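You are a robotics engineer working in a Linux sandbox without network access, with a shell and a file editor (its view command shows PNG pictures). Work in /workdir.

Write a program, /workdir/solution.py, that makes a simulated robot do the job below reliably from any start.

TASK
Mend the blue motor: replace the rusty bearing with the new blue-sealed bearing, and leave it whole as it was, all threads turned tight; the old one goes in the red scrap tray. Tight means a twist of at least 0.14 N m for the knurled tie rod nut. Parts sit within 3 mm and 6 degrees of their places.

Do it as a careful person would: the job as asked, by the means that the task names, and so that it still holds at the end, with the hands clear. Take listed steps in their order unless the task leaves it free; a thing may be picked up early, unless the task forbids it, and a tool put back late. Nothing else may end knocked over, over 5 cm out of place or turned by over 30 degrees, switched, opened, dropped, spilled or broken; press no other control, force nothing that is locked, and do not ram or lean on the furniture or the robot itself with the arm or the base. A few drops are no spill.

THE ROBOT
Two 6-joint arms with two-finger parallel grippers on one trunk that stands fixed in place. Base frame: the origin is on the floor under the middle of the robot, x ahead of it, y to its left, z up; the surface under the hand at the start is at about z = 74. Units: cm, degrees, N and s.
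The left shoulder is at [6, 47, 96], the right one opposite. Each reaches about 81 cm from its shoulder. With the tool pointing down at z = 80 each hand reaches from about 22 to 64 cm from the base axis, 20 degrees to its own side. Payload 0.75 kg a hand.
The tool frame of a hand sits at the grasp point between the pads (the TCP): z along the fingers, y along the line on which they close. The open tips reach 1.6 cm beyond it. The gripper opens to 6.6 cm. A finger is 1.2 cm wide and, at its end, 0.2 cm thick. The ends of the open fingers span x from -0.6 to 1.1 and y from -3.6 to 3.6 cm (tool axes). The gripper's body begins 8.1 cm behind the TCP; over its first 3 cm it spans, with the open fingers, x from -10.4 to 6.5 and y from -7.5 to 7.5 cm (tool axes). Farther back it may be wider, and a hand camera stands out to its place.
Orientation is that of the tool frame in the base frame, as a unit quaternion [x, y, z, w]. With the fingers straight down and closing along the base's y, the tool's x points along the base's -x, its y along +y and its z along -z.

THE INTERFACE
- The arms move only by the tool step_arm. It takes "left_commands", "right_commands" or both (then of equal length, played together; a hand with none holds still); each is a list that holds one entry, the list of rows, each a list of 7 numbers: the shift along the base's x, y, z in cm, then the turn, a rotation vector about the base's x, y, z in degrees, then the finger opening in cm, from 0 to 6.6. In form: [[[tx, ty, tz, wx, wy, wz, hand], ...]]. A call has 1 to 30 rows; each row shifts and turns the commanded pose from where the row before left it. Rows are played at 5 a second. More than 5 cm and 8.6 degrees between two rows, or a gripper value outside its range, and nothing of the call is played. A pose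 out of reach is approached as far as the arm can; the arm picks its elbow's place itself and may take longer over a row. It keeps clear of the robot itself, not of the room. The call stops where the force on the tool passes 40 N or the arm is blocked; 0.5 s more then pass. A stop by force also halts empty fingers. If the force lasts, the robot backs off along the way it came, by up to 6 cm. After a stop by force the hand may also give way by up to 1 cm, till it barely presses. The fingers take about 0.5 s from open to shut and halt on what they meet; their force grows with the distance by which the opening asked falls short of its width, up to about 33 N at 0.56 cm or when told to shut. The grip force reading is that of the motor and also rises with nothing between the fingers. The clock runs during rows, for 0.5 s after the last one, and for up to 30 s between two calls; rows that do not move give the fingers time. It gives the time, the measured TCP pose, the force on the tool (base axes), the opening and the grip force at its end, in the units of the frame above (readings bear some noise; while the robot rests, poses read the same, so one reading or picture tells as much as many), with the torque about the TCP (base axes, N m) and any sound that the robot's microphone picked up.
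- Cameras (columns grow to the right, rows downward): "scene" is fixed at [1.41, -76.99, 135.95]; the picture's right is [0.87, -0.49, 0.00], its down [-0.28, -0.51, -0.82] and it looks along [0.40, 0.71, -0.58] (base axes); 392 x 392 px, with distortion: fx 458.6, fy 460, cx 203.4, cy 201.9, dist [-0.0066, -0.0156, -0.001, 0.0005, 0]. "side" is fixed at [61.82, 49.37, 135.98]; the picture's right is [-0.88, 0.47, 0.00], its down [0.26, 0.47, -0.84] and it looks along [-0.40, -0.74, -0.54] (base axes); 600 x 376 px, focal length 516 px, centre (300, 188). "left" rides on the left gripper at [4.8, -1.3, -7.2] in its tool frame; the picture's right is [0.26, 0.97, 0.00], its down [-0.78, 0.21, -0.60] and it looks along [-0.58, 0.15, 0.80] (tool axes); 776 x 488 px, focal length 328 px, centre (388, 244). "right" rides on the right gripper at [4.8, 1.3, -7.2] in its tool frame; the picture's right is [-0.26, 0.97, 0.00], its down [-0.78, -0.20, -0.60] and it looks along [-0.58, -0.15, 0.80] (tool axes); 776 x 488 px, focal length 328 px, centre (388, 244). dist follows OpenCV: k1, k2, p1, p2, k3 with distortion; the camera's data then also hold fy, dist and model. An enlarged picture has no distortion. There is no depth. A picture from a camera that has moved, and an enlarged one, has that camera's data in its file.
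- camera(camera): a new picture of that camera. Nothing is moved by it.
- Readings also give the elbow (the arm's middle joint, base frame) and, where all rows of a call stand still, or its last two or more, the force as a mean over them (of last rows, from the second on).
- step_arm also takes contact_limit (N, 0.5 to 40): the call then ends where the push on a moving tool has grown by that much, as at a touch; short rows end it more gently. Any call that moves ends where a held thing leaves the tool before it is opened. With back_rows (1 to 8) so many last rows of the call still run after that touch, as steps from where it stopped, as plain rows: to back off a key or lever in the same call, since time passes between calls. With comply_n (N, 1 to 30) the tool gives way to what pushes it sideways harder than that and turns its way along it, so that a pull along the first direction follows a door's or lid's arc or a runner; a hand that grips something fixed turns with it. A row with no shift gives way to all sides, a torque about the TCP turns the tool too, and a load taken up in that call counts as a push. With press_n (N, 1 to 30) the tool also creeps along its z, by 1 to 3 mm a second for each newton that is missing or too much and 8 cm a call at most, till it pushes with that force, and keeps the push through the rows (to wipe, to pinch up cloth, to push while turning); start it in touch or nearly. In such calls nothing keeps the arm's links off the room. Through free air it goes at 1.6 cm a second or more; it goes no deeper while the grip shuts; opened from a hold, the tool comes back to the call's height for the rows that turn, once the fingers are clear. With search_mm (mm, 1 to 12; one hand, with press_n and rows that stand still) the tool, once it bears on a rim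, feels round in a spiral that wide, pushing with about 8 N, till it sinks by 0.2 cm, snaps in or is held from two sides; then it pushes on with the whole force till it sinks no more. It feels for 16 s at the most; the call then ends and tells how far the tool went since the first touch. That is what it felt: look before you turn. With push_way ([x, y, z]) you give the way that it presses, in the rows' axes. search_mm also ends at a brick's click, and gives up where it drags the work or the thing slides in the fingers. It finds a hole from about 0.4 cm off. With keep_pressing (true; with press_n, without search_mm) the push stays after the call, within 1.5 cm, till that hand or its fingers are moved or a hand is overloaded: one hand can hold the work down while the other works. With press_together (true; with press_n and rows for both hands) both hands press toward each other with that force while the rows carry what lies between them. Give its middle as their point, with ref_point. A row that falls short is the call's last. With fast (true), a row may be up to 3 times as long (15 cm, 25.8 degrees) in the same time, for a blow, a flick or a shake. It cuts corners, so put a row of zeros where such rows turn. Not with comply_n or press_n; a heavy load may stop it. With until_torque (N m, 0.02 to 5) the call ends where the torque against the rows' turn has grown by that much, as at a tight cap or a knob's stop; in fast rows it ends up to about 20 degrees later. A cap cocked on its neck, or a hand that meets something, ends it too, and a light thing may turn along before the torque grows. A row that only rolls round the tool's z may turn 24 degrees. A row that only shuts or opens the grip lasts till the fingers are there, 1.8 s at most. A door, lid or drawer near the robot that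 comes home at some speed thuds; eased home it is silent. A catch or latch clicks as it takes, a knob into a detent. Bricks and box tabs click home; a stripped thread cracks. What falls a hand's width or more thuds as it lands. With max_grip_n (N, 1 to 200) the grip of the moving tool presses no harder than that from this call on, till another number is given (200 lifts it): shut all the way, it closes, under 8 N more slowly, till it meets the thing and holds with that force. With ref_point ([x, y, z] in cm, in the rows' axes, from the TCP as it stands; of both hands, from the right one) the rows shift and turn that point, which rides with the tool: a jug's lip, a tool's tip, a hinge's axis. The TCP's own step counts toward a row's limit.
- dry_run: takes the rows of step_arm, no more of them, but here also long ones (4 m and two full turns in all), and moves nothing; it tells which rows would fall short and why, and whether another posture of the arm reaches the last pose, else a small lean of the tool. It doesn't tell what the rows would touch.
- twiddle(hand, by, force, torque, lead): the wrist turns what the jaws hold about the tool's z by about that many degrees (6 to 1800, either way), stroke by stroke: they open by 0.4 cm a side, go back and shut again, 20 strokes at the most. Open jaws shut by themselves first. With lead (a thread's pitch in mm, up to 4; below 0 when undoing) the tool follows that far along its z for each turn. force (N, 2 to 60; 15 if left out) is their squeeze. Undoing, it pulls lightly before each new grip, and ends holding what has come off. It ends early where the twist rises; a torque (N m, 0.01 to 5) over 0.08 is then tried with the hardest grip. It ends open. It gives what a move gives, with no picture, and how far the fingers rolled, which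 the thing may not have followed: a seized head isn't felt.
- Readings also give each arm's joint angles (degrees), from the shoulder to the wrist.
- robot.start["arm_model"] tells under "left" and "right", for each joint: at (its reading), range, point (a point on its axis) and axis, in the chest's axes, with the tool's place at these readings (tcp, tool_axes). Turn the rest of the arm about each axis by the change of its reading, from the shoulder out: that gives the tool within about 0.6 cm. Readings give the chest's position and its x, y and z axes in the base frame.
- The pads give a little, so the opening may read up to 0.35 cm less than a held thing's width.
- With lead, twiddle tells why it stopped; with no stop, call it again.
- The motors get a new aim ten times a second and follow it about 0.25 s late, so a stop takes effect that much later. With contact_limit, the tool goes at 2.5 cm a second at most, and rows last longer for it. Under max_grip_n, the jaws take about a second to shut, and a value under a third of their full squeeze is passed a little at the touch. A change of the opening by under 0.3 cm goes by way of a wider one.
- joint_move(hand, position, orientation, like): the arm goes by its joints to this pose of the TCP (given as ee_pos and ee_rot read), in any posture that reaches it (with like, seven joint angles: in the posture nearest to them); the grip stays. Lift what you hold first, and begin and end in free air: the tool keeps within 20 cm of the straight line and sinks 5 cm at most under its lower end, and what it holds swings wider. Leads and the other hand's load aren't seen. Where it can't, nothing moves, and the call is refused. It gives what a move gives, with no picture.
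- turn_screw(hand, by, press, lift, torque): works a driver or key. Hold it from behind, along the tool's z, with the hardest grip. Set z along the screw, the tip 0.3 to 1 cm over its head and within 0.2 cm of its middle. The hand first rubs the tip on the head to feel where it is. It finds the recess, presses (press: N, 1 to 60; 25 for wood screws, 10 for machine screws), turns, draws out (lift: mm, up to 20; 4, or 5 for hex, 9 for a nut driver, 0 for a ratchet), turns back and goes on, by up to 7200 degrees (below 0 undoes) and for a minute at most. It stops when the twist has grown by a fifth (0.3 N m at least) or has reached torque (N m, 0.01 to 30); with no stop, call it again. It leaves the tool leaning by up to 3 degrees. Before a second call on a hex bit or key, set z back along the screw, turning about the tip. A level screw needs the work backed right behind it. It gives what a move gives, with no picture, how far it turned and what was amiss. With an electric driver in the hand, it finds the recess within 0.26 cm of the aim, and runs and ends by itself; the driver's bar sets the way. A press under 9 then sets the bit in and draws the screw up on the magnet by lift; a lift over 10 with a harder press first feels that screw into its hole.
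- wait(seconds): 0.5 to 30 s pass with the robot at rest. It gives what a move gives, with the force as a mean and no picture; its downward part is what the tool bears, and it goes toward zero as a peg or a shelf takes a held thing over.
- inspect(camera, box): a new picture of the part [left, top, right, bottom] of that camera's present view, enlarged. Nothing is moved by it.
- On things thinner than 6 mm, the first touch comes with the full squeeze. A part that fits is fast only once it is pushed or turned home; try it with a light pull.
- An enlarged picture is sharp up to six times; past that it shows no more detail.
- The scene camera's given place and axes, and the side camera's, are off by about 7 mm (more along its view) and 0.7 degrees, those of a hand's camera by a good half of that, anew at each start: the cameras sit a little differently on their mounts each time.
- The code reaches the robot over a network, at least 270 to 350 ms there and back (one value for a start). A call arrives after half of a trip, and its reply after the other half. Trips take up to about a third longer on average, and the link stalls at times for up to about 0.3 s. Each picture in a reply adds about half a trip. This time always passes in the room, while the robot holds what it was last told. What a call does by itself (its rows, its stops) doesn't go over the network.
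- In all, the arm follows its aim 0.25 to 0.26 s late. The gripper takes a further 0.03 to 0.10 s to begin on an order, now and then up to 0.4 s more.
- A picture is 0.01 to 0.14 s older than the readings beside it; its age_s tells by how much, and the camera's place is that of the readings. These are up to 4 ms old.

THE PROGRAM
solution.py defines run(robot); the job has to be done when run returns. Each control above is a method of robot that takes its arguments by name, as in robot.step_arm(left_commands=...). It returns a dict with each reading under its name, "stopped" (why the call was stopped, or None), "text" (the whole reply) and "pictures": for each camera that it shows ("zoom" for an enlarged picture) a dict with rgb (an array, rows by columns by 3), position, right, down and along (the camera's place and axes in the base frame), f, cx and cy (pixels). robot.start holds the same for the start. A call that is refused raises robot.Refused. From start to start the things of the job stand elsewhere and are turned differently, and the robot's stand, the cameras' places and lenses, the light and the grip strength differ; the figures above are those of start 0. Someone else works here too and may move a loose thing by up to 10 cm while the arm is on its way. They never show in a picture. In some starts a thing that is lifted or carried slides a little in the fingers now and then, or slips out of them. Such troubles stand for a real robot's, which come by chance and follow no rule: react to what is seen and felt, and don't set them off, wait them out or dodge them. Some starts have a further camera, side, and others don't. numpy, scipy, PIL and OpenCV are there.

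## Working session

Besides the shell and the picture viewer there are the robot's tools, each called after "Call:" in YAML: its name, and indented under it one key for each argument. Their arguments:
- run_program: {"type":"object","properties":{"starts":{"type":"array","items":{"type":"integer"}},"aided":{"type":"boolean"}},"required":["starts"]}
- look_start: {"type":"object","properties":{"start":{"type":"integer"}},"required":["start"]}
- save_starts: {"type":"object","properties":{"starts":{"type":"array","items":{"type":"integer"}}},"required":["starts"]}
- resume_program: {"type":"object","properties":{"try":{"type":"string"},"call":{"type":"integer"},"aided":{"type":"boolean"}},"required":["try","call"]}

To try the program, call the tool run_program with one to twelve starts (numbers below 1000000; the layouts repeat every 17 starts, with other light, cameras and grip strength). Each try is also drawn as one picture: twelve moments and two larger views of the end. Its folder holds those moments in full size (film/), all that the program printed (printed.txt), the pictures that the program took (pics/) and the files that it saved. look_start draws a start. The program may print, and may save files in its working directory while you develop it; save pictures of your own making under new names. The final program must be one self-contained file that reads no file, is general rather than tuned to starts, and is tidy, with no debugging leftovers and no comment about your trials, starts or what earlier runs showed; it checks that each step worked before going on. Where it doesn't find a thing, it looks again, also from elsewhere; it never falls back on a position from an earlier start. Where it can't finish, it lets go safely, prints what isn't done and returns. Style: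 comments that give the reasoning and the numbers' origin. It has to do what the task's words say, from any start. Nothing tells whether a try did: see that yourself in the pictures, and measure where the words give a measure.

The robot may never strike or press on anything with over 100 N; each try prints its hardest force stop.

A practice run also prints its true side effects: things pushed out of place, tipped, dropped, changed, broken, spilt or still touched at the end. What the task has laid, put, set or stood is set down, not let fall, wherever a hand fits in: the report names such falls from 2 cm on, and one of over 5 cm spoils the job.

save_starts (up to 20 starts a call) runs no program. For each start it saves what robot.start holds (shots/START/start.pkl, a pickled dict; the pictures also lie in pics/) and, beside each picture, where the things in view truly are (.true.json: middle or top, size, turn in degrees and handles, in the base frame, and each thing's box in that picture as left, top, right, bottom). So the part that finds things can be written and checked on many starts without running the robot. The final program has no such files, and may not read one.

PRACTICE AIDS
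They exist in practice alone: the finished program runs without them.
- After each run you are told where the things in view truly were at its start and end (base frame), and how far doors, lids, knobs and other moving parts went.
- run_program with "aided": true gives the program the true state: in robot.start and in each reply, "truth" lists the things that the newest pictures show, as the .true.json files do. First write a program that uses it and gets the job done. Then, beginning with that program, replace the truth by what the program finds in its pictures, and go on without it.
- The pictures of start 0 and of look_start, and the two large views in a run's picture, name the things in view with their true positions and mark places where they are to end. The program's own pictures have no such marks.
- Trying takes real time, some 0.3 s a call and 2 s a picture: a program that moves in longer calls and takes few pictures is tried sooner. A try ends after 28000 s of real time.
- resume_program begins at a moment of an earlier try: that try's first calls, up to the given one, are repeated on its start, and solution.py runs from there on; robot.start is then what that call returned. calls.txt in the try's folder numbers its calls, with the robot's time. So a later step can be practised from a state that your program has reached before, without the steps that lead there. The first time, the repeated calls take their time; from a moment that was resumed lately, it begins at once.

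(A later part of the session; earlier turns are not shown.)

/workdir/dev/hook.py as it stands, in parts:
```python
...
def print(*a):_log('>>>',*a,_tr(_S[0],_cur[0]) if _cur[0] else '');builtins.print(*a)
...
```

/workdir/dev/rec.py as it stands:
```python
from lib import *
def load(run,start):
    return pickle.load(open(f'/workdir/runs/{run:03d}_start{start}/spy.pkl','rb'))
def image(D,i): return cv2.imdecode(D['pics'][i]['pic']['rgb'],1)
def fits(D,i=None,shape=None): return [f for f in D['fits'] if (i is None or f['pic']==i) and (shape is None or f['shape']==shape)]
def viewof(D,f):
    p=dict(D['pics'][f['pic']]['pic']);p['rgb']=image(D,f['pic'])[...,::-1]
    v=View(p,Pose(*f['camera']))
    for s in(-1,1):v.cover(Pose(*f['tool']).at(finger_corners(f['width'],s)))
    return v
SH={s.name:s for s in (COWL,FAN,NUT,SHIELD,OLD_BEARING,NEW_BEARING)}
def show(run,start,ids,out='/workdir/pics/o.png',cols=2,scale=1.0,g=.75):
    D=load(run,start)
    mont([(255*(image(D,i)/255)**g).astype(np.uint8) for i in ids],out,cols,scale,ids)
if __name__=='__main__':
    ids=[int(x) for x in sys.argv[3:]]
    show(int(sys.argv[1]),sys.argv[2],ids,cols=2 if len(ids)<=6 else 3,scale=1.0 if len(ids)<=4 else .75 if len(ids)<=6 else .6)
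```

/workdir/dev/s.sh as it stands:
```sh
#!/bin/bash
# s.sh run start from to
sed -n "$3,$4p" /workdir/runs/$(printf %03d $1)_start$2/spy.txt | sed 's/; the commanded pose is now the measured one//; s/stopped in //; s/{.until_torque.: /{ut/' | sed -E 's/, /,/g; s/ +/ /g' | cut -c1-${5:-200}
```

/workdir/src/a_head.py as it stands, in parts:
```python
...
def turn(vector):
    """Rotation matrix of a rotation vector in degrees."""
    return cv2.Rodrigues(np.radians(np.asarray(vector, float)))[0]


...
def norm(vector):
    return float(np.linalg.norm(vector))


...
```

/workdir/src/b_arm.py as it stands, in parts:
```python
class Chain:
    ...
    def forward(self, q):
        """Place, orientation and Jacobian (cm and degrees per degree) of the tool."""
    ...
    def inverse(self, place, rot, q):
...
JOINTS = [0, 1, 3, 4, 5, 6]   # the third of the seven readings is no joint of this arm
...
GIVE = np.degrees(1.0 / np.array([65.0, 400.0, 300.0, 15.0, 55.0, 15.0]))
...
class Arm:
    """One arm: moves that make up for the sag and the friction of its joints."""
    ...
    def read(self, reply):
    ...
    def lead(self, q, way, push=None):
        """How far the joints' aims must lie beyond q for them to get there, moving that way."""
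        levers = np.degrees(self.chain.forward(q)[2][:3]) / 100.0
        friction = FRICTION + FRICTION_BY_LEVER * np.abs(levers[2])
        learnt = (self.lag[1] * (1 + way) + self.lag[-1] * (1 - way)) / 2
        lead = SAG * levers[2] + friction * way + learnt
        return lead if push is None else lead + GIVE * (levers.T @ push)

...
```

```bash
cd /workdir && dev/s.sh 21 1 82 91 185; echo; dev/s.sh 21 1 136 145 185; echo; dev/s.sh 21 9 120 127 185; echo; dev/s.sh 21 3 157 166 185; grep -h -A1 "end shield: the left" runs/021_start3/log.txt | cut -c150-; grep -h ">>> nut" runs/021_start1/log.txt | cut -c140-
```

```text
82 l t189.0 n17 [0.24,-0.02,0.21,-15.27,-10.87,287.46] 0.0 -> [42.13,19.64,87.48] F[-0.8,1.8,1.8] Tz-0.08 w2.08 g33.4 T[42.0,19.5,86.1] y119.0 t0
83 l t191.1 n6 [0.3,-0.05,1.85,-0.63,-0.87,-0.35] 0.0 -> [42.09,19.71,87.66] F[2.5,-0.2,-20.7] Tz0.02 w2.08 g32.6 T[42.0,19.5,86.1] y119.0 t0
84 l t195.1 n15 [-0.25,0.24,-1.59,14.17,13.53,-286.78] 3.17 -> [42.1,19.67,87.71] F[1.3,-0.5,0.5] Tz0.0 w3.2 g0.0 T[42.0,19.5,86.1] y119.0 t0
85 l t196.5 n3 [-0.28,-0.17,-0.39,-0.13,-0.14,-0.51] 3.17 -> [41.92,19.36,87.51] F[4.1,-2.6,1.0] Tz0.0 w3.2 g0.0 T[42.0,19.5,86.1] y119.0 t0
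86 l t198.0 n3 [0.37,0.15,0.21,-0.04,-0.36,0.44] 3.17 -> [42.02,19.5,87.49] F[-1.6,1.7,-2.5] Tz0.03 w3.2 g0.1 T[42.0,19.5,86.1] y119.0 t0
87 l t202.4 n17 [-0.14,-0.16,-0.0,-15.05,-11.04,287.22] 0.0 -> [42.11,19.64,87.55] F[1.5,-0.3,0.2] Tz0.0 w2.04 g32.5 T[42.0,19.5,86.2] y47.0 t1
88 l t204.5 n6 [0.3,-0.02,1.84,-0.58,-0.85,-0.42] 0.0 -> [42.18,19.62,88.5] F[0.0,-1.2,-5.9] Tz0.01 w2.04 g33.1 T[42.1,19.4,87.1] y47.0 t1
89 l t206.3 n5 [-0.04,0.03,1.26,-0.0,-0.0,0.0] 0.0 -> [42.16,19.67,89.77] F[1.4,-0.6,-5.2] Tz0.0 w2.04 g32.9 T[42.0,19.5,88.4] y47.0 t1
90 l t208.5 n5 [-0.06,0.12,3.25,-0.01,-0.01,0.02] 0.0 -> [42.31,19.6,93.07] F[1.3,-0.6,-4.2] Tz-0.02 w0.0 g25.6 ['heard: thud'] T[42.0,10.5,85.6] y-90.0 t0
91 l t209.5 n9 [-0.0,0.05,-0.74,10.48,7.91,-171.77] 0.0 -> [42.31,19.58,93.1] F[0.7,-0.3,0.3] Tz-0.04 w0.0 g26.1 row 1 (left hand): the held thing left the tool T[42.0,10.5,85.6] y-90.0

136 l t314.4 n3 [-0.41,-0.57,0.76,-0.64,-0.61,-0.1] 3.17 -> [41.62,10.36,87.47] F[4.1,-4.4,-2.3] Tz0.04 w3.13 g0.1 T[42.0,10.5,86.0] y-171.0 t0
137 l t318.8 n17 [0.08,0.33,-0.44,-9.65,-15.02,287.91] 0.0 -> [42.13,10.87,87.59] F[3.7,-3.0,2.3] Tz0.0 w2.08 g32.6 T[42.0,10.5,86.1] y114.0 t0
138 l t320.9 n6 [0.65,0.37,2.07,-0.72,-0.72,0.27] 0.0 -> [42.08,10.96,87.82] F[-1.1,0.5,-21.6] Tz0.0 w2.08 g32.7 T[42.0,10.5,86.1] y114.0 t0
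139 l t325.2 n16 [-0.2,0.24,-1.73,11.06,18.21,-287.44] 3.17 -> [42.32,10.93,88.06] F[5.5,-6.4,0.3] Tz0.04 w3.21 g0.5 T[42.0,10.5,86.1] y62.0 t0
140 l t326.6 n3 [-0.24,-0.66,0.19,-2.06,-0.45,-0.9] 3.17 -> [42.11,10.52,87.7] F[8.8,-8.9,-1.1] Tz-0.01 w3.16 g0.1 T[42.0,10.5,86.1] y62.0 t0
141 l t328.1 n3 [-0.08,0.08,-0.77,0.59,0.57,0.68] 3.17 -> [42.07,10.52,87.62] F[2.5,-2.4,-0.4] Tz-0.05 w3.16 g0.1 T[42.0,10.5,86.1] y62.0 t0
142 l t332.6 n17 [0.32,0.13,0.4,-11.66,-14.55,287.58] 0.0 -> [42.17,10.59,87.74] F[6.4,-6.9,3.1] Tz0.04 w2.06 g32.5 T[42.0,10.5,86.1] y-18.0 t2
143 l t334.6 n6 [0.24,-0.07,2.09,-0.94,-0.87,-0.18] 0.0 -> [42.23,10.62,88.84] F[1.2,-1.2,-4.6] Tz-0.01 w2.04 g32.9 T[42.1,10.5,87.2] y-18.0 t2
144 l t336.5 n5 [-0.03,0.03,1.25,0.04,0.02,-0.67] 0.0 -> [42.34,10.67,90.31] F[0.3,-0.2,-4.6] Tz0.05 w2.04 g32.6 T[42.2,10.5,88.7] y-18.0 t2
145 l t339.0 n5 [0.09,0.16,3.24,-0.22,-0.44,-0.01] 0.0 -> [42.44,10.66,93.5] F[-1.9,2.9,-2.0] Tz-0.01 w0.0 g26.0 row 5 (left hand): the held thing left the tool T[42.5,10.5,86.3] y-30.0

120 l t283.1 n3 [-0.02,-0.07,0.26,-0.39,-0.13,0.01] 3.17 -> [46.65,5.71,87.21] F[2.1,-1.3,-4.0] Tz-0.02 w3.14 g0.0 T[47.0,5.5,85.8] y43.0 t0
121 l t284.6 n3 [0.03,-0.03,0.05,-0.12,-0.12,0.0] 3.17 -> [46.77,5.57,87.52] F[12.2,-12.8,-0.2] Tz-0.03 w3.14 g0.1 T[47.0,5.5,85.8] y43.0 t0
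122 l t289.1 n17 [0.06,-0.13,-0.36,-6.91,17.22,287.47] 0.0 -> [46.91,5.72,87.64] F[-2.5,3.7,-0.6] Tz-0.01 w2.07 g24.9 T[47.0,5.5,85.9] y-29.0 t0
123 l t293.1 n15 [0.14,0.15,0.12,7.24,-16.74,-287.39] 3.17 -> [46.99,5.6,87.84] F[3.5,-2.0,0.0] Tz-0.01 w3.17 g0.1 T[47.0,5.5,85.9] y-28.0 t0
124 l t294.6 n3 [-0.5,0.08,-1.6,1.5,1.22,-0.4] 3.17 -> [46.7,5.62,87.27] F[2.7,-2.4,3.9] Tz0.01 w3.17 g0.2 T[47.0,5.5,85.9] y-28.0 t0
125 l t299.0 n17 [0.31,-0.18,1.25,-6.66,14.33,288.01] 0.0 -> [46.9,5.79,87.31] F[-4.2,4.2,-0.9] Tz0.05 w2.06 g25.3 T[47.0,5.5,86.0] y-107.0 t0
126 l t301.1 n6 [0.36,0.01,2.24,-0.99,-1.2,-0.06] 0.0 -> [46.86,5.83,88.02] F[-10.3,10.5,-18.0] Tz-0.01 w2.05 g25.2 T[47.0,5.5,86.0] y-109.0 t0
127 l t303.0 n6 [-0.06,0.06,1.25,0.0,-0.0,-0.0] 0.0 -> [47.02,5.48,89.83] F[6.4,-6.1,2.3] Tz0.02 w0.02 g19.9 row 6 (left hand): the held thing left the tool T[47.0,5.5,86.0] y-109.0 t0

157 l t375.1 n5 [0.07,-0.08,6.24,-1.69,-1.44,0.33] 5.32 -> [42.61,0.67,92.96] F[1.2,-1.2,-4.3] Tz0.02 w5.28 g0.0 T[42.0,0.0,85.0] y-90.0 t0
158 l t376.5 n3 [-1.09,1.38,1.1,0.32,0.31,-0.53] 5.32 -> [41.62,1.89,94.67] F[10.0,-11.9,1.4] Tz0.0 w5.28 g0.1 T[42.0,0.0,85.0] y-90.0 t0
159 inspect {'camera': 'left','box': [214,0,575,227]} pic18
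160 l t380.2 n6 [1.02,-1.86,-6.76,0.79,0.57,-0.1] 5.32 -> [42.4,0.49,89.2] F[-7.7,9.1,-0.5] Tz0.01 w5.28 g0.1 T[42.0,0.0,85.0] y-90.0 t0
161 inspect {'camera': 'left','box': [184,0,629,279]} pic19
162 l t382.9 n6 [-0.22,0.43,-2.99,0.89,1.07,0.08] 5.32 -> [42.34,0.31,86.82] F[0.7,-0.8,3.2] Tz-0.01 w5.28 g0.1 T[42.0,0.0,85.0] y-90.0 t0
163 l t384.3 n3 [0.24,-0.02,2.05,-1.43,-1.21,0.34] 5.32 -> [42.27,0.44,86.79] F[9.9,-11.9,-1.4] Tz-0.01 w5.28 g0.1 T[42.0,0.0,85.0] y-90.0 t0
164 l t386.3 n5 [-0.12,-0.17,-0.7,0.52,0.37,-0.09] 0.0 -> [42.28,0.42,86.83] F[-3.18,3.95,-0.1] Tz0.05 w4.16 g32.8 T[42.0,0.1,85.0] y-90.0 t0
165 l t389.8 n12 [0.15,0.16,7.32,-1.24,-0.9,0.27] 0.0 -> [42.5,0.35,93.44] F[-1.4,1.7,-0.7] Tz0.03 w0.0 g19.1 row 12 (left hand): the held thing left the tool T[42.0,0.1,85.0] y-90.0 t0
166 l t391.6 n4 [0.22,-0.14,1.77,-1.47,-1.24,0.01] 5.32 -> [42.66,0.25,93.92] F[4.81,-6.36,-1.57] Tz0.0 w5.32 g0.0 T[42.0,0.1,85.0] y-90.0 t0
2.0, 0.1, 85.0] y-90.0 t0

[42.0, 10.5, 85.6] y-90.0 t0
[42.5, 10.5, 86.3] y-30.0 t33
```

```bash
cd /workdir && sed -n '/fit \[nut/,$p' runs/021_start4/log.txt | cut -c1-185 | head -16; echo;  sed -n '/fit \[end/,$p' runs/021_start10/log.txt | cut -c1-185 | head -14; echo; sed -n '/fit \[new/,$p' runs/021_start14/log.txt | cut -c1-185 | grep -v "sighting" | head -48
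```

```text
[318 t672] fit [nut]
    [322 t682] examine nut -> True [43.24 37.74 74.04] y-30.0 t0.0 q0.95 slant[-1.98  1.58 -0.03] T[43.2, 38.0, 75.0] y-83.0 t0 pic41 fits[0.95, 0.95]
    [325 t686] examine nut -> True [43.22 37.75 74.09] y-30.0 t0.0 q0.92 slant[-1.4   1.29 -0.02] T[43.2, 38.0, 75.0] y-83.0 t0 pic42 fits[0.9, 0.92]
  [327 t690] approach nut -> True roll -1 lean 0.2 stretch 38.2 miss [ 0.1  -0.04  0.06]
  [329 t694] insert [left]
    [333 t703] measure_hold nut -> [46.92  5.03 86.49] y26.0 t1.5 q0.91 inhand[0.32 0.04 2.38] turn[-0.74  0.68  0.01] T[47.0, 5.5, 87.5] y-30.0 t1 pic43
    [338 t711] sink nut -> 2.65 F[ 13. -15.   0.] T[47.2, 5.4, 88.3] y-30.0 t1
    [339 t711] measure_hold nut -> [47.08  4.9  87.27] y25.9 t0.4 q0.90 inhand[0.32 0.04 2.38] turn[-0.12  0.06  0.  ] T[47.2, 5.4, 88.3] y-30.0 t1 pic44
    [341 t714] measure_hold nut -> [47.12  4.87 88.4 ] y26.0 t0.3 q0.90 inhand[0.32 0.04 2.38] turn[-0.01  0.06 -0.  ] T[47.2, 5.3, 89.4] y-30.0 t0 pic45
    [346 t722] sink nut -> 3.96 F[ 8. -8. -1.] T[47.2, 5.4, 89.6] y-30.0 t1
    [347 t722] measure_hold nut -> [47.14  4.95 88.59] y26.0 t0.4 q0.96 inhand[0.32 0.05 2.38] turn[-0.3   0.18  0.  ] T[47.2, 5.4, 89.6] y-30.0 t1 pic46
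    [349 t724] measure_hold nut -> [47.32  4.67 91.43] y26.1 t1.9 q0.91 inhand[0.33 0.05 2.37] turn[ 0.03  0.32 -0.02] T[47.4, 5.2, 92.4] y-30.0 t2 pic47
    [354 t732] sink nut -> 7.51 F[ 9. -9.  2.] T[47.1, 5.4, 93.1] y-30.0 t2
    [355 t732] measure_hold nut -> [47.01  4.94 92.13] y25.9 t1.6 q0.91 inhand[0.33 0.05 2.38] turn[-0.02 -0.07  0.  ] T[47.0, 5.4, 93.1] y-30.0 t2 pic48
    [357 t734] measure_hold nut -> [47.1   4.76 93.52] y25.9 t3.5 q0.91 inhand[0.33 0.05 2.38] turn[ 0.08 -0.01 -0.  ] T[47.1, 5.3, 94.5] y-30.0 t4 pic49
    [362 t742] sink nut -> 8.60 F[ 8. -8. -0.] T[47.0, 5.3, 94.2] y-30.0 t3

[224 t500] fit [end shield]
    [228 t509] examine end shield -> True [56.14 34.9  74.02] y120.3 t0.0 q0.82 slant[ 1.88 -0.74 -0.01] T[56.1, 34.9, 75.0] y-59.0 t0 pic26 fits[0.82, 0.82]
    [230 t513] examine end shield -> True [56.11 34.92 74.02] y120.4 t0.0 q0.87 slant[ 1.78 -0.57 -0.01] T[56.1, 34.9, 75.0] y-59.0 t0 pic27 fits[0.87, 0.87]
  [233 t519] approach end shield -> True roll -1 lean 0.3 stretch 52.0 miss [ 0.05  0.1  -0.07]
  [235 t523] insert [left]
    [239 t532] measure_hold end shield -> [42.07  4.86 90.26] y88.5 t0.4 q0.78 inhand[0.34 0.01 2.38] turn[ 0.04 -0.12 -0.02] T[42.2, 4.9, 91.3] y-90.0 t0 pic28
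    [244 t539] sink end shield -> 6.32 F[ 10. -12.   1.] T[42.2, 4.9, 91.3] y-90.0 t0
    [245 t539] measure_hold end shield -> [42.07  4.9  90.31] y88.9 t0.3 q0.77 inhand[0.34 0.01 2.39] turn[-0.03  0.01 -0.03] T[42.2, 4.9, 91.3] y-90.0 t0 pic29
    [247 t542] measure_hold end shield -> [42.07  4.85 91.26] y89.0 t0.3 q0.79 inhand[0.34 0.01 2.38] turn[0.08 0.05 0.03] T[42.2, 4.9, 92.3] y-90.0 t0 pic30
    [253 t552] sink end shield -> 6.58 F[ 11. -14.  -0.] T[42.3, 5.0, 91.6] y-90.0 t0
    [254 t552] measure_hold end shield -> [42.17  4.94 90.57] y88.7 t0.3 q0.80 inhand[0.34 0.01 2.39] turn[-0.1  -0.07 -0.03] T[42.3, 5.0, 91.4] y-90.0 t0 pic31
    [256 t554] measure_hold end shield -> [42.2   4.91 91.46] y88.7 t0.5 q0.82 inhand[0.34 0.01 2.38] turn[0.19 0.1  0.06] T[42.3, 4.9, 92.5] y-90.0 t0 pic32
    [264 t567] sink end shield -> 5.48 F[ 10. -11.  -0.] T[42.1, 5.0, 90.5] y-88.0 t1
    [265 t567] measure_hold end shield -> [41.93  5.02 89.47] y90.7 t0.4 q0.81 inhand[0.34 0.01 2.38] turn[-0.08 -0.04 -0.03] T[42.1, 5.0, 90.5] y-88.0 t1 pic33

[185 t430] fit [new bearing]
    [189 t439] examine new bearing -> True [24.45 22.79 74.05] y0.0 t0.0 q0.82 slant[ 0.66 -5.13  0.02] T[24.0, 21.0, 74.5] y-1.0 t0 pic20 fits[0.1, 0.82]
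    [192 t443] examine new bearing -> True [24.54 22.68 74.11] y0.0 t0.0 q0.95 slant[-0.99 -3.73  0.09] T[24.0, 21.0, 74.5] y-1.0 t0 pic21 fits[0.94, 0.95]
  [193 t445] approach new bearing -> True roll -111 lean 8.0 stretch 30.3 miss [-0.01  0.11  0.02]
  [195 t449] insert [left]
    [200 t459] examine open motor -> False  slant[-0.99 -3.73  0.09] T- pic22 fits[0.16, 0.61]
>>> new bearing: the open motor isn't seen T-
[200 t459] let_go [left,new bearing]
  [200 t459] set_down [left,[32.94 45.88 74.42] y180.0 t0.0 q1.00]
    [208 t476] sink new bearing -> -0.08 F[ 0.  0. 15.] T[32.8, 46.1, 74.6] y179.0 t3
    [210 t480] release new bearing -> None F[ 2. -1. -4.] T[32.8, 46.0, 74.5] y179.0 t0
[210 t480] fit [new bearing]
    [212 t482] examine new bearing -> True [32.53 45.89 73.95] y180.0 t0.0 q0.91 slant[ 1.85 -2.73  0.01] T[32.8, 46.0, 74.5] y179.0 t0 pic23 fits[0.21, 0.91]
    [214 t484] examine new bearing -> True [32.7  46.27 74.15] y180.0 t0.0 q0.99 slant[ 2.93 -3.35 -0.01] T[32.8, 46.0, 74.5] y179.0 t0 pic24 fits[0.99, 0.99]
  [218 t491] approach new bearing -> True roll 2 lean 0.3 stretch 28.1 miss [-0.15  0.12 -0.05]
  [220 t495] insert [left]
    [224 t504] examine open motor -> True [36.82 16.23 84.32] y136.5 t0.0 q0.58 slant[ 3.84 -4.57 -0.  ] T- pic25 fits[0.58, 0.58]
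    [225 t504] measure_hold new bearing -> [37.38 15.85 90.42] y136.5 t2.1 q0.95 inhand[0.11 0.01 1.71] turn[-0.1 -0.1 -0. ] T[37.4, 14.9, 90.6] y137.0 t3 pic26
    [242 t531] sink new bearing -> 0.08 F[ 2. -2. 11.] T[37.0, 15.0, 84.9] y137.0 t3
    [243 t531] measure_hold new bearing -> [37.05 15.99 84.81] y136.7 t0.3 q0.68 inhand[ 0.13 -0.    1.7 ] turn[0.02 0.53 0.  ] T[37.0, 15.0, 84.9] y137.0 t3 pic27
  [245 t535] release new bearing -> None F[ 1. -1. -5.] T[37.0, 15.0, 84.9] y137.0 t0
  [246 t535] examine new bearing -> True [37.04 15.96 84.58] y136.7 t0.0 q0.78 slant[ 3.76 -4.29 -0.01] T[37.0, 15.0, 84.9] y137.0 t0 pic28 fits[0.78, 0.76]
[246 t535] fit [end shield]
    [250 t545] examine end shield -> True [51.12 45.91 74.21] y-46.2 t0.0 q0.88 slant[ 5.14 -3.13 -0.1 ] T[51.1, 45.9, 75.0] y-48.0 t0 pic29 fits[0.87, 0.88]
    [252 t548] examine end shield -> True [51.12 45.99 74.24] y-45.6 t0.0 q0.81 slant[ 4.87 -2.97 -0.1 ] T[51.1, 45.9, 75.0] y-48.0 t0 pic30 fits[0.81, 0.8]
  [255 t554] approach end shield -> True roll 1 lean 0.2 stretch 46.5 miss [0.   0.03 0.06]
  [257 t558] insert [left]
    [261 t567] measure_hold end shield -> [37.23 15.98 90.01] y-88.6 t1.1 q0.75 inhand[0.24 0.01 2.62] turn[-0.21 -0.72  0.09] T[37.3, 15.1, 90.7] y-90.0 t1 pic31
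    [277 t590] sink end shield -> -0.01 F[1. 0. 7.] T[37.0, 15.0, 85.0] y-90.0 t0
    [278 t590] measure_hold end shield -> [37.04 15.9  84.31] y-88.2 t0.4 q0.65 inhand[0.22 0.02 2.63] turn[-0.03 -0.39 -0.02] T[37.0, 15.0, 85.0] y-90.0 t0 pic32
  [280 t594] release end shield -> None F[ 1.  0. -5.] T[37.0, 15.0, 85.0] y-90.0 t0
  [281 t594] examine end shield -> True [36.97 15.9  84.34] y-88.5 t0.0 q0.80 slant[ 1.65 -5.72 -0.02] T[37.0, 15.0, 85.0] y-90.0 t0 pic33 fits[0.8, 0.8]
[281 t594] fit [nut]
    [286 t604] examine nut -> True [55.21 21.57 74.4 ] y-150.0 t0.0 q1.00 slant[ 2.9  -5.07 -0.09] T[55.1, 21.0, 75.0] y-15.0 t0 pic34 fits[0.99, 1.0]
    [289 t608] examine nut -> True [55.23 21.63 74.43] y-150.0 t0.0 q1.00 slant[ 3.27 -5.05 -0.11] T[55.1, 21.0, 75.0] y-15.0 t0 pic35 fits[1.0, 1.0]
  [290 t611] approach nut -> True roll 117 lean 0.2 stretch 56.4 miss [-0.06  0.07  0.04]
  [292 t615] insert [left]
    [296 t623] measure_hold nut -> [36.88 11.45 87.6 ] y165.3 t0.2 q0.94 inhand[ 0.16 -0.01  2.27] turn[ 0.48 -0.47 -0.  ] T[36.8, 10.5, 88.2] y-59.0 t1 pic36
    [307 t639] sink nut -> 0.54 F[ 3. -2. 12.] T[37.0, 10.5, 86.1] y-58.0 t0
    [308 t639] measure_hold nut -> [37.1  11.43 85.55] y165.4 t0.2 q0.90 inhand[ 0.17 -0.01  2.3 ] turn[-0.3   0.08 -0.  ] T[37.0, 10.5, 86.1] y-58.0 t0 pic37
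  [308 t639] screw_on [left,nut]
      ! 344 stopped in row 13 (left hand): the held thing left the tool; the commanded pose is now the measured one []
      ! 367 stopped in row 1 (left hand): the held thing left the tool; the commanded pose is now the measured one []
  [394 t811] release nut -> None F[ 1. -1. -4.] T[37.0, 10.5, 85.6] y77.0 t0
  [395 t811] examine nut -> True [37.02 11.52 84.96] y-89.3 t0.0 q0.98 slant[ 1.99 -5.12 -0.04] T[37.0, 10.5, 85.6] y77.0 t0 pic38 fits[0.96, 0.98]
[395 t811] fit [nut]
    [399 t820] examine nut -> True [41.   43.5  74.25] y180.0 t0.0 q0.98 slant[ 3.42 -3.87 -0.13] T[41.0, 43.5, 75.0] y-58.0 t0 pic39 fits[0.96, 0.98]
    [404 t827] examine nut -> True [40.85 43.63 74.32] y180.0 t0.0 q0.99 slant[ 3.21 -2.66 -0.16] T[41.0, 43.5, 75.0] y-58.0 t0 pic40 fits[0.98, 0.99]
```

```bash
cd /workdir && dev/s.sh 21 4 330 347 150; cd dev; python3 - <<'E'
from rec import *
def R(q):return Rotation.from_quat(q).as_matrix()
def trace(run,st,side,a,b):
    D=load(run,st);S=pickle.load(open(f'/workdir/shots/{st%17}/start.pkl','rb'))
    class Rb:start=S
    arm=Arm(Rb,side)
    for c in D['calls']:
        k,r=c['k'],c['r']
        if c['name']=='joint_move':
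            if k['hand']==side:arm.aim=(np.array(k['position']),R(k['orientation']))
            continue
        if side+'_commands' not in k:continue
        arm.read(r);p,rot=arm.aim
        for row in k[side+'_commands'][0]:p=p+row[:3];rot=turn(row[3:6])@rot
        arm.aim=(p,rot)
        qa=arm.chain.inverse(*arm.aim,arm.q)
        w=p-19.97*rot[:,2]
        if a<=c['n']<=b:print(c['n'],'q',arm.q,'aim-q-sag',qa-arm.q-arm.lead(arm.q,np.zeros(6)),'stretch %.1f'%norm(w-arm.chain.shoulder))
trace(21,4,'left',330,347)
E
```

```text
330 l t697.0 n11 [-0.18,-0.2,15.32,-0.16,-0.86,-0.25] 0.0 -> [43.33,37.61,93.24] F[0.4,0.3,-4.8] Tz-0.05 w2.1 g27.1 T[43.0,37.6,91.8] y-84.0 t1
331 l t701.4 n17 [3.32,-32.56,-0.91,-4.24,-1.39,55.75] 0.0 -> [47.0,5.1,92.86] F[-10.2,10.8,-3.4] Tz-0.01 w2.1 g26.8 T[46.8,5.4,91.5] y-30.0 t1
332 l t703.2 n5 [0.27,0.27,-4.16,1.38,1.76,0.51] 0.0 -> [47.2,5.2,88.87] F[3.1,-3.3,1.6] Tz-0.04 w2.1 g27.3 T[47.0,5.5,87.5] y-30.0 t1
333 inspect {'camera': 'left','box': [279,134,507,278]} pic43
334 l t705.4 n3 [0.04,-0.32,2.06,-1.7,-2.9,-0.47] 0.0 -> [47.23,5.03,89.31] F[6.0,-4.5,-2.2] Tz0.01 w2.1 g26.8 T[47.0,5.3,87.9] y-30.0 t0
335 l t706.9 n3 [0.19,0.2,-0.14,0.11,-0.04,-0.05] 0.0 -> [47.24,5.02,89.49] F[4.7,-5.3,-1.3] Tz0.04 w2.1 g26.8 T[47.1,5.3,88.1] y-30.0 t0
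336 l t708.4 n3 [0.02,0.02,0.0,0.04,-0.05,0.0] 0.0 -> [47.36,5.01,89.47] F[11.5,-13.9,1.2] Tz0.06 w2.1 g26.9 T[47.2,5.3,88.1] y-29.0 t1
337 l t709.8 n3 [0.01,0.01,0.0,0.04,-0.04,0.0] 0.0 -> [47.39,5.1,89.5] F[0.4,0.5,-2.8] Tz-0.02 w2.1 g27.5 T[47.2,5.4,88.1] y-29.0 t1
338 l t711.1 n2 [-0.28,-0.26,0.29,-0.28,0.29,-0.26] 0.0 -> [47.3,5.1,89.66] F[13.0,-14.8,0.0] Tz0.03 w2.1 g26.8 T[47.2,5.4,88.3] y-30.0 t1
339 inspect {'camera': 'left','box': [280,126,512,272]} pic44
340 l t713.8 n6 [0.18,0.17,-0.13,1.02,1.1,0.2] 0.0 -> [47.34,5.07,90.78] F[-11.6,12.2,-2.5] Tz-0.05 w2.1 g27.0 T[47.2,5.3,89.4] y-30.0 t0
341 inspect {'camera': 'left','box': [280,126,512,272]} pic45
342 l t715.9 n3 [0.17,0.19,1.76,-0.76,-1.58,0.08] 0.0 -> [47.31,5.17,90.65] F[0.0,-0.4,-5.3] Tz0.01 w2.1 g27.2 T[47.1,5.4,89.3] y-30.0 t0
343 l t717.3 n3 [-0.1,-0.09,-0.01,-0.27,0.28,-0.06] 0.0 -> [47.31,5.16,90.7] F[6.6,-5.9,-3.0] Tz-0.03 w2.1 g26.6 T[47.2,5.4,89.3] y-30.0 t0
344 l t718.8 n3 [0.0,-0.0,0.0,0.0,-0.0,-0.0] 0.0 -> [47.32,5.16,90.89] F[4.3,-4.2,-3.0] Tz-0.01 w2.1 g27.0 T[47.2,5.4,89.5] y-30.0 t0
345 l t720.2 n3 [-0.0,0.0,0.0,-0.0,0.0,0.0] 0.0 -> [47.36,5.15,90.92] F[3.3,-4.2,-1.9] Tz-0.02 w2.1 g26.8 T[47.2,5.4,89.6] y-30.0 t0
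346 l t721.5 n2 [0.0,-0.01,-0.2,-0.0,0.0,0.0] 0.0 -> [47.37,5.14,90.97] F[7.8,-7.8,-0.9] Tz0.02 w2.1 g27.2 T[47.2,5.4,89.6] y-30.0 t1
347 inspect {'camera': 'left','box': [280,126,512,272]} pic46
330 q [ 15.1    8.62 104.04  -2.08  66.14   1.28] aim-q-sag [-0.3  -0.83 -0.26  0.49 -0.26 -0.55] stretch 42.0
331 q [46.86 56.44 23.65 -3.67 97.72 87.  ] aim-q-sag [ 0.02  0.11  1.09 -0.07 -0.85  0.54] stretch 60.2
332 q [46.59 58.35 27.56 -3.47 93.84 87.31] aim-q-sag [-0.2  -0.14  1.89  0.09 -1.14  0.56] stretch 59.9
334 q [46.84 56.1  31.14 -3.92 90.97 87.67] aim-q-sag [ 0.06 -1.88  2.25 -0.4  -1.4   0.38] stretch 59.5
335 q [46.86 55.94 31.12 -3.99 91.   87.68] aim-q-sag [-0.2  -1.73  2.57 -0.42 -1.68  0.09] stretch 59.5
336 q [46.79 55.95 31.15 -4.   90.71 87.73] aim-q-sag [-0.12 -1.74  2.54 -0.47 -1.38  0.05] stretch 59.5
337 q [46.78 56.03 30.95 -4.2  91.   87.73] aim-q-sag [-0.11 -1.82  2.74 -0.33 -1.68  0.04] stretch 59.5
338 q [46.8  55.8  31.07 -4.09 91.14 87.5 ] aim-q-sag [ 0.1  -1.54  1.95 -0.04 -1.2   0.23] stretch 59.5
340 q [46.77 57.02 26.55 -4.04 94.58 87.34] aim-q-sag [-0.14  0.26  0.81  0.01 -0.53  0.04] stretch 60.0
342 q [46.79 57.3  26.26 -4.22 95.02 87.32] aim-q-sag [-0.19 -2.41  2.45 -0.43 -1.57  0.06] stretch 59.9
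343 q [46.78 57.13 26.49 -4.18 94.85 87.33] aim-q-sag [-0.18 -2.24  2.22 -0.08 -1.4   0.06] stretch 59.9
344 q [46.79 56.96 26.46 -4.24 94.9  87.33] aim-q-sag [-0.19 -2.06  2.24 -0.02 -1.44  0.06] stretch 59.9
345 q [46.76 56.97 26.39 -4.19 94.86 87.29] aim-q-sag [-0.16 -2.07  2.32 -0.07 -1.4   0.09] stretch 59.9
346 q [46.76 57.11 26.01 -4.19 95.09 87.28] aim-q-sag [-0.16 -2.35  3.34 -0.06 -2.15  0.15] stretch 59.9
```

```bash
cd /workdir/dev && cat > trace.py <<'E'
from rec import *
def R(q):return Rotation.from_quat(q).as_matrix()
def trace(run,st,side,until_stop=True):
    D=load(run,st);S=pickle.load(open(f'/workdir/shots/{st%17}/start.pkl','rb'));out=[]
    class Rb:start=S
    arm=Arm(Rb,side)
    for c in D['calls']:
        k,r=c['k'],c['r']
        if c['name']=='joint_move':
            if k['hand']==side:arm.aim=(np.array(k['position']),R(k['orientation']))
            continue
        if side+'_commands' not in k:continue
        if r.get('stopped') and until_stop:break
        q0=arm.q;arm.read(r);p,rot=arm.aim
        for row in k[side+'_commands'][0]:p=p+row[:3];rot=turn(row[3:6])@rot
        arm.aim=(p,rot)
        qa=arm.chain.inverse(*arm.aim,arm.q);J=arm.chain.forward(arm.q)[2]
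        tau=(np.degrees(J[:3]).T/100)@arm.force+J[3:].T@arm.torque
        out.append(dict(n=c['n'],q=arm.q,dq=arm.q-q0,res=qa-arm.q-arm.lead(arm.q,np.zeros(6)),tau=tau,sa=norm(p-19.97*rot[:,2]-arm.chain.shoulder),sm=norm(arm.place-19.97*arm.rot[:,2]-arm.chain.shoulder),w=arm.opening,F=arm.force,qr=np.array(r[side+'_joint angles'])[JOINTS]))
    return out
if __name__=='__main__':
  for st in(4,10,12,3,6):
    T=[t for t in trace(21,st,'left')]
    q3=np.array([t['q'][2] for t in T]);res=np.array([t['res'] for t in T]);tau=np.array([t['tau'] for t in T]);ds=np.array([t['sa']-t['sm'] for t in T]);dq=np.array([t['q']-t['qr'] for t in T])
    print('start',st,len(T))
    for lo,hi in((0,20),(20,26),(26,32),(32,40),(40,50),(50,70),(70,130)):
        m=(q3>=lo)&(q3<hi)
        if m.sum()>2:
            e=res[m]+GIVE*tau[m]
            print('  J3',lo,hi,m.sum(),'res',np.median(res[m],0),'res+give*tau',np.median(e,0),'sd',e.std(0)[[1,2,4]],'ds %.2f'%np.median(ds[m]),'q-qr %.2f'%np.median(dq[m,2]))
E
python3 trace.py
```

```text
start 4 776
  J3 0 20 26 res [-0.15 -2.78  6.02 -0.04 -3.48  0.25] res+give*tau [-0.13 -2.85  6.09 -0.02 -3.81  0.25] sd [0.87 0.87 2.04] ds -0.28 q-qr -0.11
  J3 20 26 325 res [-0.12 -1.97  3.34 -0.04 -1.93  0.17] res+give*tau [-0.01 -1.91  3.2   0.05 -4.15  0.17] sd [0.88 1.29 2.07] ds -0.17 q-qr 0.09
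  J3 26 32 75 res [-0.14 -1.3   1.77 -0.11 -1.2   0.14] res+give*tau [-0.03 -1.34  1.58 -0.05 -1.86  0.15] sd [1.09 0.87 2.86] ds -0.11 q-qr 0.11
  J3 32 40 50 res [-0.01 -0.5   0.77  0.06 -0.43  0.12] res+give*tau [ 0.12 -0.56  0.61 -0.02 -1.85  0.16] sd [0.9  0.68 2.73] ds -0.04 q-qr 0.02
  J3 40 50 42 res [-0.1  -0.8   0.28  0.18 -0.26  0.21] res+give*tau [-0.11 -0.58  0.27  0.29 -0.94  0.21] sd [1.   0.47 2.62] ds 0.02 q-qr -0.01
  J3 50 70 85 res [-0.04  0.06  0.13  0.07 -0.08  0.13] res+give*tau [-0.1   0.03  0.06 -0.14 -0.59  0.15] sd [0.61 0.42 1.43] ds 0.05 q-qr 0.02
  J3 70 130 173 res [-0.23  0.66  0.04  0.24 -0.25 -0.16] res+give*tau [-0.22  0.5   0.01  0.27 -0.22 -0.19] sd [0.59 0.26 0.85] ds 0.09 q-qr -0.01
start 10 631
  J3 0 20 4 res [  0.14  -3.51   8.16   0.15  -4.54 -39.99] res+give*tau [  0.07  -3.35   8.44   0.18  -3.03 -39.97] sd [4.59 6.4  5.09] ds -0.31 q-qr -0.59
  J3 20 26 7 res [ 0.05 -1.16  2.26 -0.04 -1.39  0.15] res+give*tau [ 0.02 -1.35  2.66 -0.15 -2.9   0.09] sd [1.69 3.77 3.17] ds -0.12 q-qr -0.10
  J3 26 32 21 res [ 0.04 -0.78  1.4   0.02 -0.92 -0.03] res+give*tau [ 0.06 -0.89  1.69  0.06 -2.36 -0.01] sd [1.56 2.22 3.61] ds -0.10 q-qr -0.10
  J3 32 40 99 res [ 0.1  -2.1   2.44 -0.06 -1.32  0.3 ] res+give*tau [ 0.06 -2.12  2.24 -0.03 -4.    0.25] sd [1.07 1.34 2.93] ds -0.27 q-qr -0.07
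  J3 40 50 268 res [ 0.11 -1.99  2.23 -0.06 -1.3   0.26] res+give*tau [ 0.04 -1.99  1.91  0.08 -4.64  0.27] sd [0.84 0.63 2.44] ds -0.28 q-qr -0.07
  J3 50 70 51 res [ 0.02  0.06  0.08  0.06 -0.06 -0.11] res+give*tau [-0.04  0.02 -0.07 -0.08 -0.66 -0.12] sd [0.58 0.38 1.25] ds 0.07 q-qr -0.03
  J3 70 130 172 res [ 0.04  0.48  0.46 -0.02 -0.52 -0.04] res+give*tau [ 0.04  0.35  0.39 -0.05 -0.59 -0.02] sd [1.82 0.68 2.16] ds -0.05 q-qr -0.03
start 12 289
  J3 26 32 4 res [ 0.03  0.75 -0.69 -0.2   0.26  0.18] res+give*tau [ 0.32  0.81 -0.59  0.34  0.84  0.22] sd [0.89 0.82 3.  ] ds 0.08 q-qr -0.07
  J3 32 40 60 res [ 0.04  0.66 -0.87  0.07  0.58  0.11] res+give*tau [-0.    0.52 -0.98 -0.1   0.14  0.11] sd [0.91 0.69 2.49] ds 0.14 q-qr -0.09
  J3 40 50 32 res [ 0.02  0.03 -0.03 -0.09 -0.27  0.05] res+give*tau [ 0.11  0.21  0.14 -0.1  -0.53  0.06] sd [0.81 0.45 2.14] ds 0.06 q-qr -0.03
  J3 50 70 41 res [-0.03  0.06  0.08  0.02 -0.1   0.03] res+give*tau [ 0.03  0.11 -0.02  0.25 -0.52 -0.01] sd [0.63 0.46 1.33] ds 0.06 q-qr -0.02
  J3 70 130 134 res [ 0.06  0.52  0.13  0.01 -0.09  0.03] res+give*tau [ 0.02  0.4  -0.03 -0.13 -0.57  0.05] sd [0.58 0.42 0.94] ds 0.09 q-qr -0.02
start 3 93
  J3 40 50 43 res [ 0.02  0.16 -0.25  0.05 -0.02 -0.1 ] res+give*tau [ 0.03  0.22 -0.18 -0.01 -0.18 -0.06] sd [0.67 0.45 1.74] ds 0.11 q-qr -0.01
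  J3 50 70 23 res [ 0.02  1.01 -0.42  0.06  0.16 -0.17] res+give*tau [-0.16  0.52 -0.55 -0.14 -0.07 -0.18] sd [0.79 0.41 1.96] ds 0.14 q-qr 0.02
  J3 70 130 25 res [-0.02  0.06 -0.13  0.06 -0.07 -0.09] res+give*tau [-0.    0.13 -0.08 -0.09 -0.38 -0.11] sd [0.53 0.44 0.83] ds 0.19 q-qr -0.02
start 6 280
  J3 40 50 5 res [-0.07 -0.12  0.53  0.05 -0.2  -0.13] res+give*tau [-0.08 -0.13  0.98 -0.25 -0.19 -0.21] sd [0.82 0.58 1.45] ds -0.02 q-qr 0.02
  J3 50 70 150 res [-0.04 -0.33  0.66 -0.01 -0.26 -0.08] res+give*tau [-0.08 -0.33  0.56 -0.07 -0.7  -0.06] sd [0.76 0.5  1.67] ds -0.06 q-qr 0.01
  J3 70 130 107 res [-0.05  0.05  0.2   0.05 -0.09 -0.1 ] res+give*tau [-0.1   0.09  0.16 -0.   -0.17 -0.13] sd [0.53 0.37 0.8 ] ds 0.05 q-qr 0.02
```

```bash
cd /workdir/dev && python3 - <<'E'
from trace import *
for st,a,b in((10,228,262),(4,108,116),(4,146,160),(4,322,333)):
    print('start',st)
    for t in trace(21,st,'left'):
        if a<=t['n']<=b:print(t['n'],t['q'][[1,2]],t['res'],'sa %.2f sm %.2f'%(t['sa'],t['sm']),t['F'].round(0))
D=load(21,4);print([k for k in D['calls'][100]['r'].keys()]);print(set(k for c in D['calls'] for k in c['r'])-set(D['calls'][100]['r']))
E
```

```text
start 10
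229 [45.77 72.26] [-0.44  0.43  1.4   0.4  -1.2  -0.46] sa 51.90 sm 52.19 [ 2. -0.  2.]
231 [47.39 73.34] [-0.43  0.73  0.87  0.3  -0.62 -0.19] sa 51.75 sm 51.89 [ 2. -0.  3.]
232 [47.66 72.78] [-0.31  0.61  0.26 -0.07 -0.47 -0.08] sa 52.06 sm 52.04 [-10.   2.   2.]
233 [47.77 73.05] [-0.09 -0.43  1.07 -0.18 -0.74  0.13] sa 51.77 sm 51.97 [ 9. -2. -2.]
234 [47.74 73.14] [-0.09 -0.26  0.46 -0.07 -0.65 -0.03] sa 51.91 sm 51.95 [-2.  0.  0.]
235 [46.38 73.07] [-0.15 -1.54  0.54  0.19 -0.46 -0.13] sa 51.91 sm 51.97 [ 6. -1. -8.]
236 [35.75 62.21] [-0.02 -1.59  0.21 -0.18 -0.54 -0.03] sa 54.72 sm 54.68 [ 1. -0. -6.]
237 [46.17 43.27] [ 0.1   0.14  0.63 -0.15 -0.57  0.08] sa 58.19 sm 58.22 [-11.  12.  -5.]
238 [46.32 43.27] [-0.17 -1.94  2.68 -0.11 -1.6  -0.09] sa 57.88 sm 58.22 [ 10. -12.   1.]
240 [46.31 43.72] [-0.2  -1.75  1.5   0.17 -0.74  0.33] sa 57.99 sm 58.16 [ 13. -14.   1.]
241 [46.28 43.67] [ 0.13 -1.97  1.55 -0.04 -0.99  0.08] sa 57.99 sm 58.16 [ 5. -7. -4.]
242 [46.19 43.63] [-0.06 -1.88  1.59 -0.09 -1.48  0.23] sa 57.99 sm 58.17 [-2.  2. -7.]
243 [46.19 43.5 ] [-0.07 -1.87  1.72 -0.04 -1.53  0.22] sa 57.99 sm 58.19 [ 0.  2. -5.]
244 [46.06 43.66] [-0.03 -1.73  2.42 -0.05 -1.59  0.1 ] sa 57.86 sm 58.16 [ 10. -12.   1.]
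246 [47.05 40.01] [-0.1  -0.21  1.24 -0.16 -0.99  0.11] sa 58.56 sm 58.67 [-10.  13.  -6.]
248 [46.84 40.52] [-0.17 -2.31  2.41 -0.19 -1.54  0.05] sa 58.33 sm 58.61 [ 14. -15.   1.]
249 [46.53 41.13] [ 0.08 -2.    1.8   0.01 -1.06  0.42] sa 58.33 sm 58.52 [ 15. -16.   0.]
250 [46.52 41.09] [-0.16 -1.98  1.83 -0.06 -1.08  0.08] sa 58.33 sm 58.53 [ 10. -13.  -1.]
251 [46.27 41.54] [ 0.14 -1.74  1.38 -0.04 -0.65  0.05] sa 58.33 sm 58.47 [ 12. -13.  -1.]
252 [46.42 41.85] [-0.01 -1.93  2.14 -0.02 -1.2  -0.01] sa 58.17 sm 58.42 [ 12. -14.   1.]
253 [46.2  42.91] [ 0.02 -1.73  2.01 -0.32 -1.22  0.31] sa 58.03 sm 58.27 [ 11. -14.  -0.]
255 [47.53 38.73] [-0.06 -0.5   1.67 -0.07 -1.29  0.25] sa 58.67 sm 58.84 [-10.  13.  -5.]
257 [45.91 41.71] [ 0.02 -2.28  2.51  0.01 -1.45 -0.03] sa 58.14 sm 58.44 [ 9. -9. -2.]
258 [45.54 42.54] [-0.25 -1.91  1.69  0.26 -0.83 -0.24] sa 58.14 sm 58.33 [ 14. -16.   0.]
259 [45.47 42.59] [-0.07 -1.84  1.63  0.06 -0.83  0.08] sa 58.14 sm 58.32 [  9. -10.  -2.]
260 [45.5  42.96] [-0.1  -1.9   2.28 -0.13 -1.16  0.05] sa 57.99 sm 58.27 [ 11. -14.  -0.]
261 [45.48 44.36] [-0.11 -1.89  1.81 -0.02 -1.02  0.05] sa 57.84 sm 58.06 [ 14. -15.  -0.]
262 [45.34 45.76] [-0.14 -1.73  1.3  -0.02 -0.67  0.03] sa 57.70 sm 57.85 [ 11. -14.  -1.]
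start 4
108 [57.71 33.58] [-0.19 -1.61  1.33  0.13 -0.47  0.24] sa 59.34 sm 59.44 [ 14. -15.  -0.]
109 [57.46 33.45] [-0.03 -1.81  1.47  0.04 -0.68  0.07] sa 59.34 sm 59.45 [ 5. -4. -3.]
110 [57.17 33.52] [-0.02 -1.76  1.39  0.01 -0.63  0.09] sa 59.34 sm 59.44 [ 4. -4. -3.]
111 [57.16 33.78] [-0.06 -0.58  0.1   0.21  0.17 -0.35] sa 59.46 sm 59.42 [ 12. -13.   0.]
112 [56.36 34.72] [ 0.19 -1.37  1.02  0.06 -0.17 -0.11] sa 59.26 sm 59.32 [ 14. -15.  -0.]
113 [56.29 34.98] [0.14 0.68 0.03 0.15 0.35 0.16] sa 59.34 sm 59.30 [-4.  5.  0.]
114 [56.4  34.63] [ 0.08 -0.57  0.68  0.11 -0.62  0.66] sa 59.31 sm 59.34 [-1.  1.  0.]
115 [56.57 34.61] [-0.01 -0.58  0.28  0.02  0.22 -0.19] sa 59.35 sm 59.34 [ 12. -13.   0.]
116 [56.49 33.9 ] [ 0.06 -0.38  1.    0.22 -0.32 -0.25] sa 59.35 sm 59.41 [ 7. -7.  1.]
start 4
146 [55.35 24.13] [-0.06 -0.27  0.03  0.08 -0.16 -0.02] sa 60.21 sm 60.19 [-0.  2. -2.]
147 [  6.96 106.1 ] [-0.07 -0.7   0.42  0.19 -0.08  0.13] sa 40.95 sm 40.97 [ 8. -2.  0.]
148 [ 24.46 115.71] [ 0.13  0.66  0.1  -0.27  0.21  0.38] sa 37.15 sm 37.09 [2. 0. 3.]
149 [ 24.63 115.42] [ 0.1   0.53 -0.59  0.11  0.37  0.23] sa 37.56 sm 37.20 [-6.  2.  1.]
150 [ 24.27 114.92] [-0.16 -0.94 -0.46  0.73  0.22 -0.35] sa 37.72 sm 37.42 [-1.  0. -6.]
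151 [ 25.03 114.85] [ 0.05  0.46 -0.44 -0.03  0.12  0.66] sa 37.73 sm 37.44 [-5.  1.  2.]
152 [ 25.59 114.76] [ 0.01  0.48  0.13  0.17  0.01 -0.04] sa 37.53 sm 37.48 [-1.  1.  3.]
153 [ 26.1  115.12] [-0.16  0.55  0.25  0.01  0.21  0.12] sa 37.33 sm 37.33 [0. 0. 2.]
154 [ 26.46 115.  ] [-0.05  0.79 -0.49  0.06 -0.19  0.1 ] sa 37.69 sm 37.38 [-6.  2.  6.]
155 [ 26.49 115.03] [-0.04  1.35 -0.06  0.21 -0.29  0.15] sa 37.50 sm 37.37 [-5.  2. 15.]
156 [ 26.48 115.02] [-0.05 -0.22  0.04  0.17  0.07  0.05] sa 37.46 sm 37.37 [ 3. -1. -2.]
157 [ 22.5  114.82] [-0.01 -0.74 -0.51  0.24  0.39 -0.08] sa 37.79 sm 37.46 [-1.  1. -4.]
158 [  7.53 106.8 ] [-0.37 -0.62 -0.54  0.55  0.24 -0.72] sa 41.05 sm 40.69 [ 0.  0. -5.]
159 [45.17 42.83] [ 0.09  0.88 -0.61 -0.05  0.26 -0.03] sa 58.42 sm 58.28 [-12.  11.  -3.]
start 4
323 [ 24.21 113.71] [-0.43  0.81 -0.61  0.6  -0.31 -0.27] sa 38.27 sm 37.91 [-5.  1.  3.]
324 [ 24.69 113.09] [-0.38  0.64 -0.4   0.59 -0.02 -0.16] sa 38.44 sm 38.17 [-7.  2.  1.]
326 [ 27.91 113.66] [-0.49  0.58  0.53  0.43 -0.59 -0.46] sa 37.82 sm 37.94 [ 1. -1.  4.]
327 [ 27.85 113.04] [-0.44 -0.3  -0.24  0.28 -0.51 -0.32] sa 38.39 sm 38.19 [-3.  1. -2.]
328 [ 27.84 112.99] [-0.2  -0.31  0.26  0.2  -0.15 -0.1 ] sa 38.21 sm 38.21 [ 4. -1. -0.]
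329 [ 25.29 112.93] [-0.55 -0.87  0.35  0.77 -0.18 -0.7 ] sa 38.20 sm 38.23 [ 4. -1. -6.]
330 [  8.62 104.04] [-0.3  -0.83 -0.26  0.49 -0.26 -0.55] sa 42.00 sm 41.76 [ 0.  0. -5.]
331 [56.44 23.65] [ 0.02  0.11  1.09 -0.07 -0.85  0.54] sa 60.19 sm 60.23 [-10.  11.  -3.]
332 [58.35 27.56] [-0.2  -0.14  1.89  0.09 -1.14  0.56] sa 59.86 sm 59.97 [ 3. -3.  2.]
['stopped', 'clock', 'left_ee_pos', 'left_ee_rot', 'left_force', 'left_ft_torque', 'left_gripper_width', 'left_gripper_force', 'left_joint angles', 'left_elbow', 'right_ee_pos', 'right_ee_rot', 'right_force', 'right_ft_torque', 'right_gripper_width', 'right_gripper_force', 'right_joint angles', 'right_elbow', "left joints allow a turn about the tool's z of", 'chest position', 'chest axes', 'truth']
{'right_mean force', 'left_mean force', 'heard', "right joints allow a turn about the tool's z of"}
```

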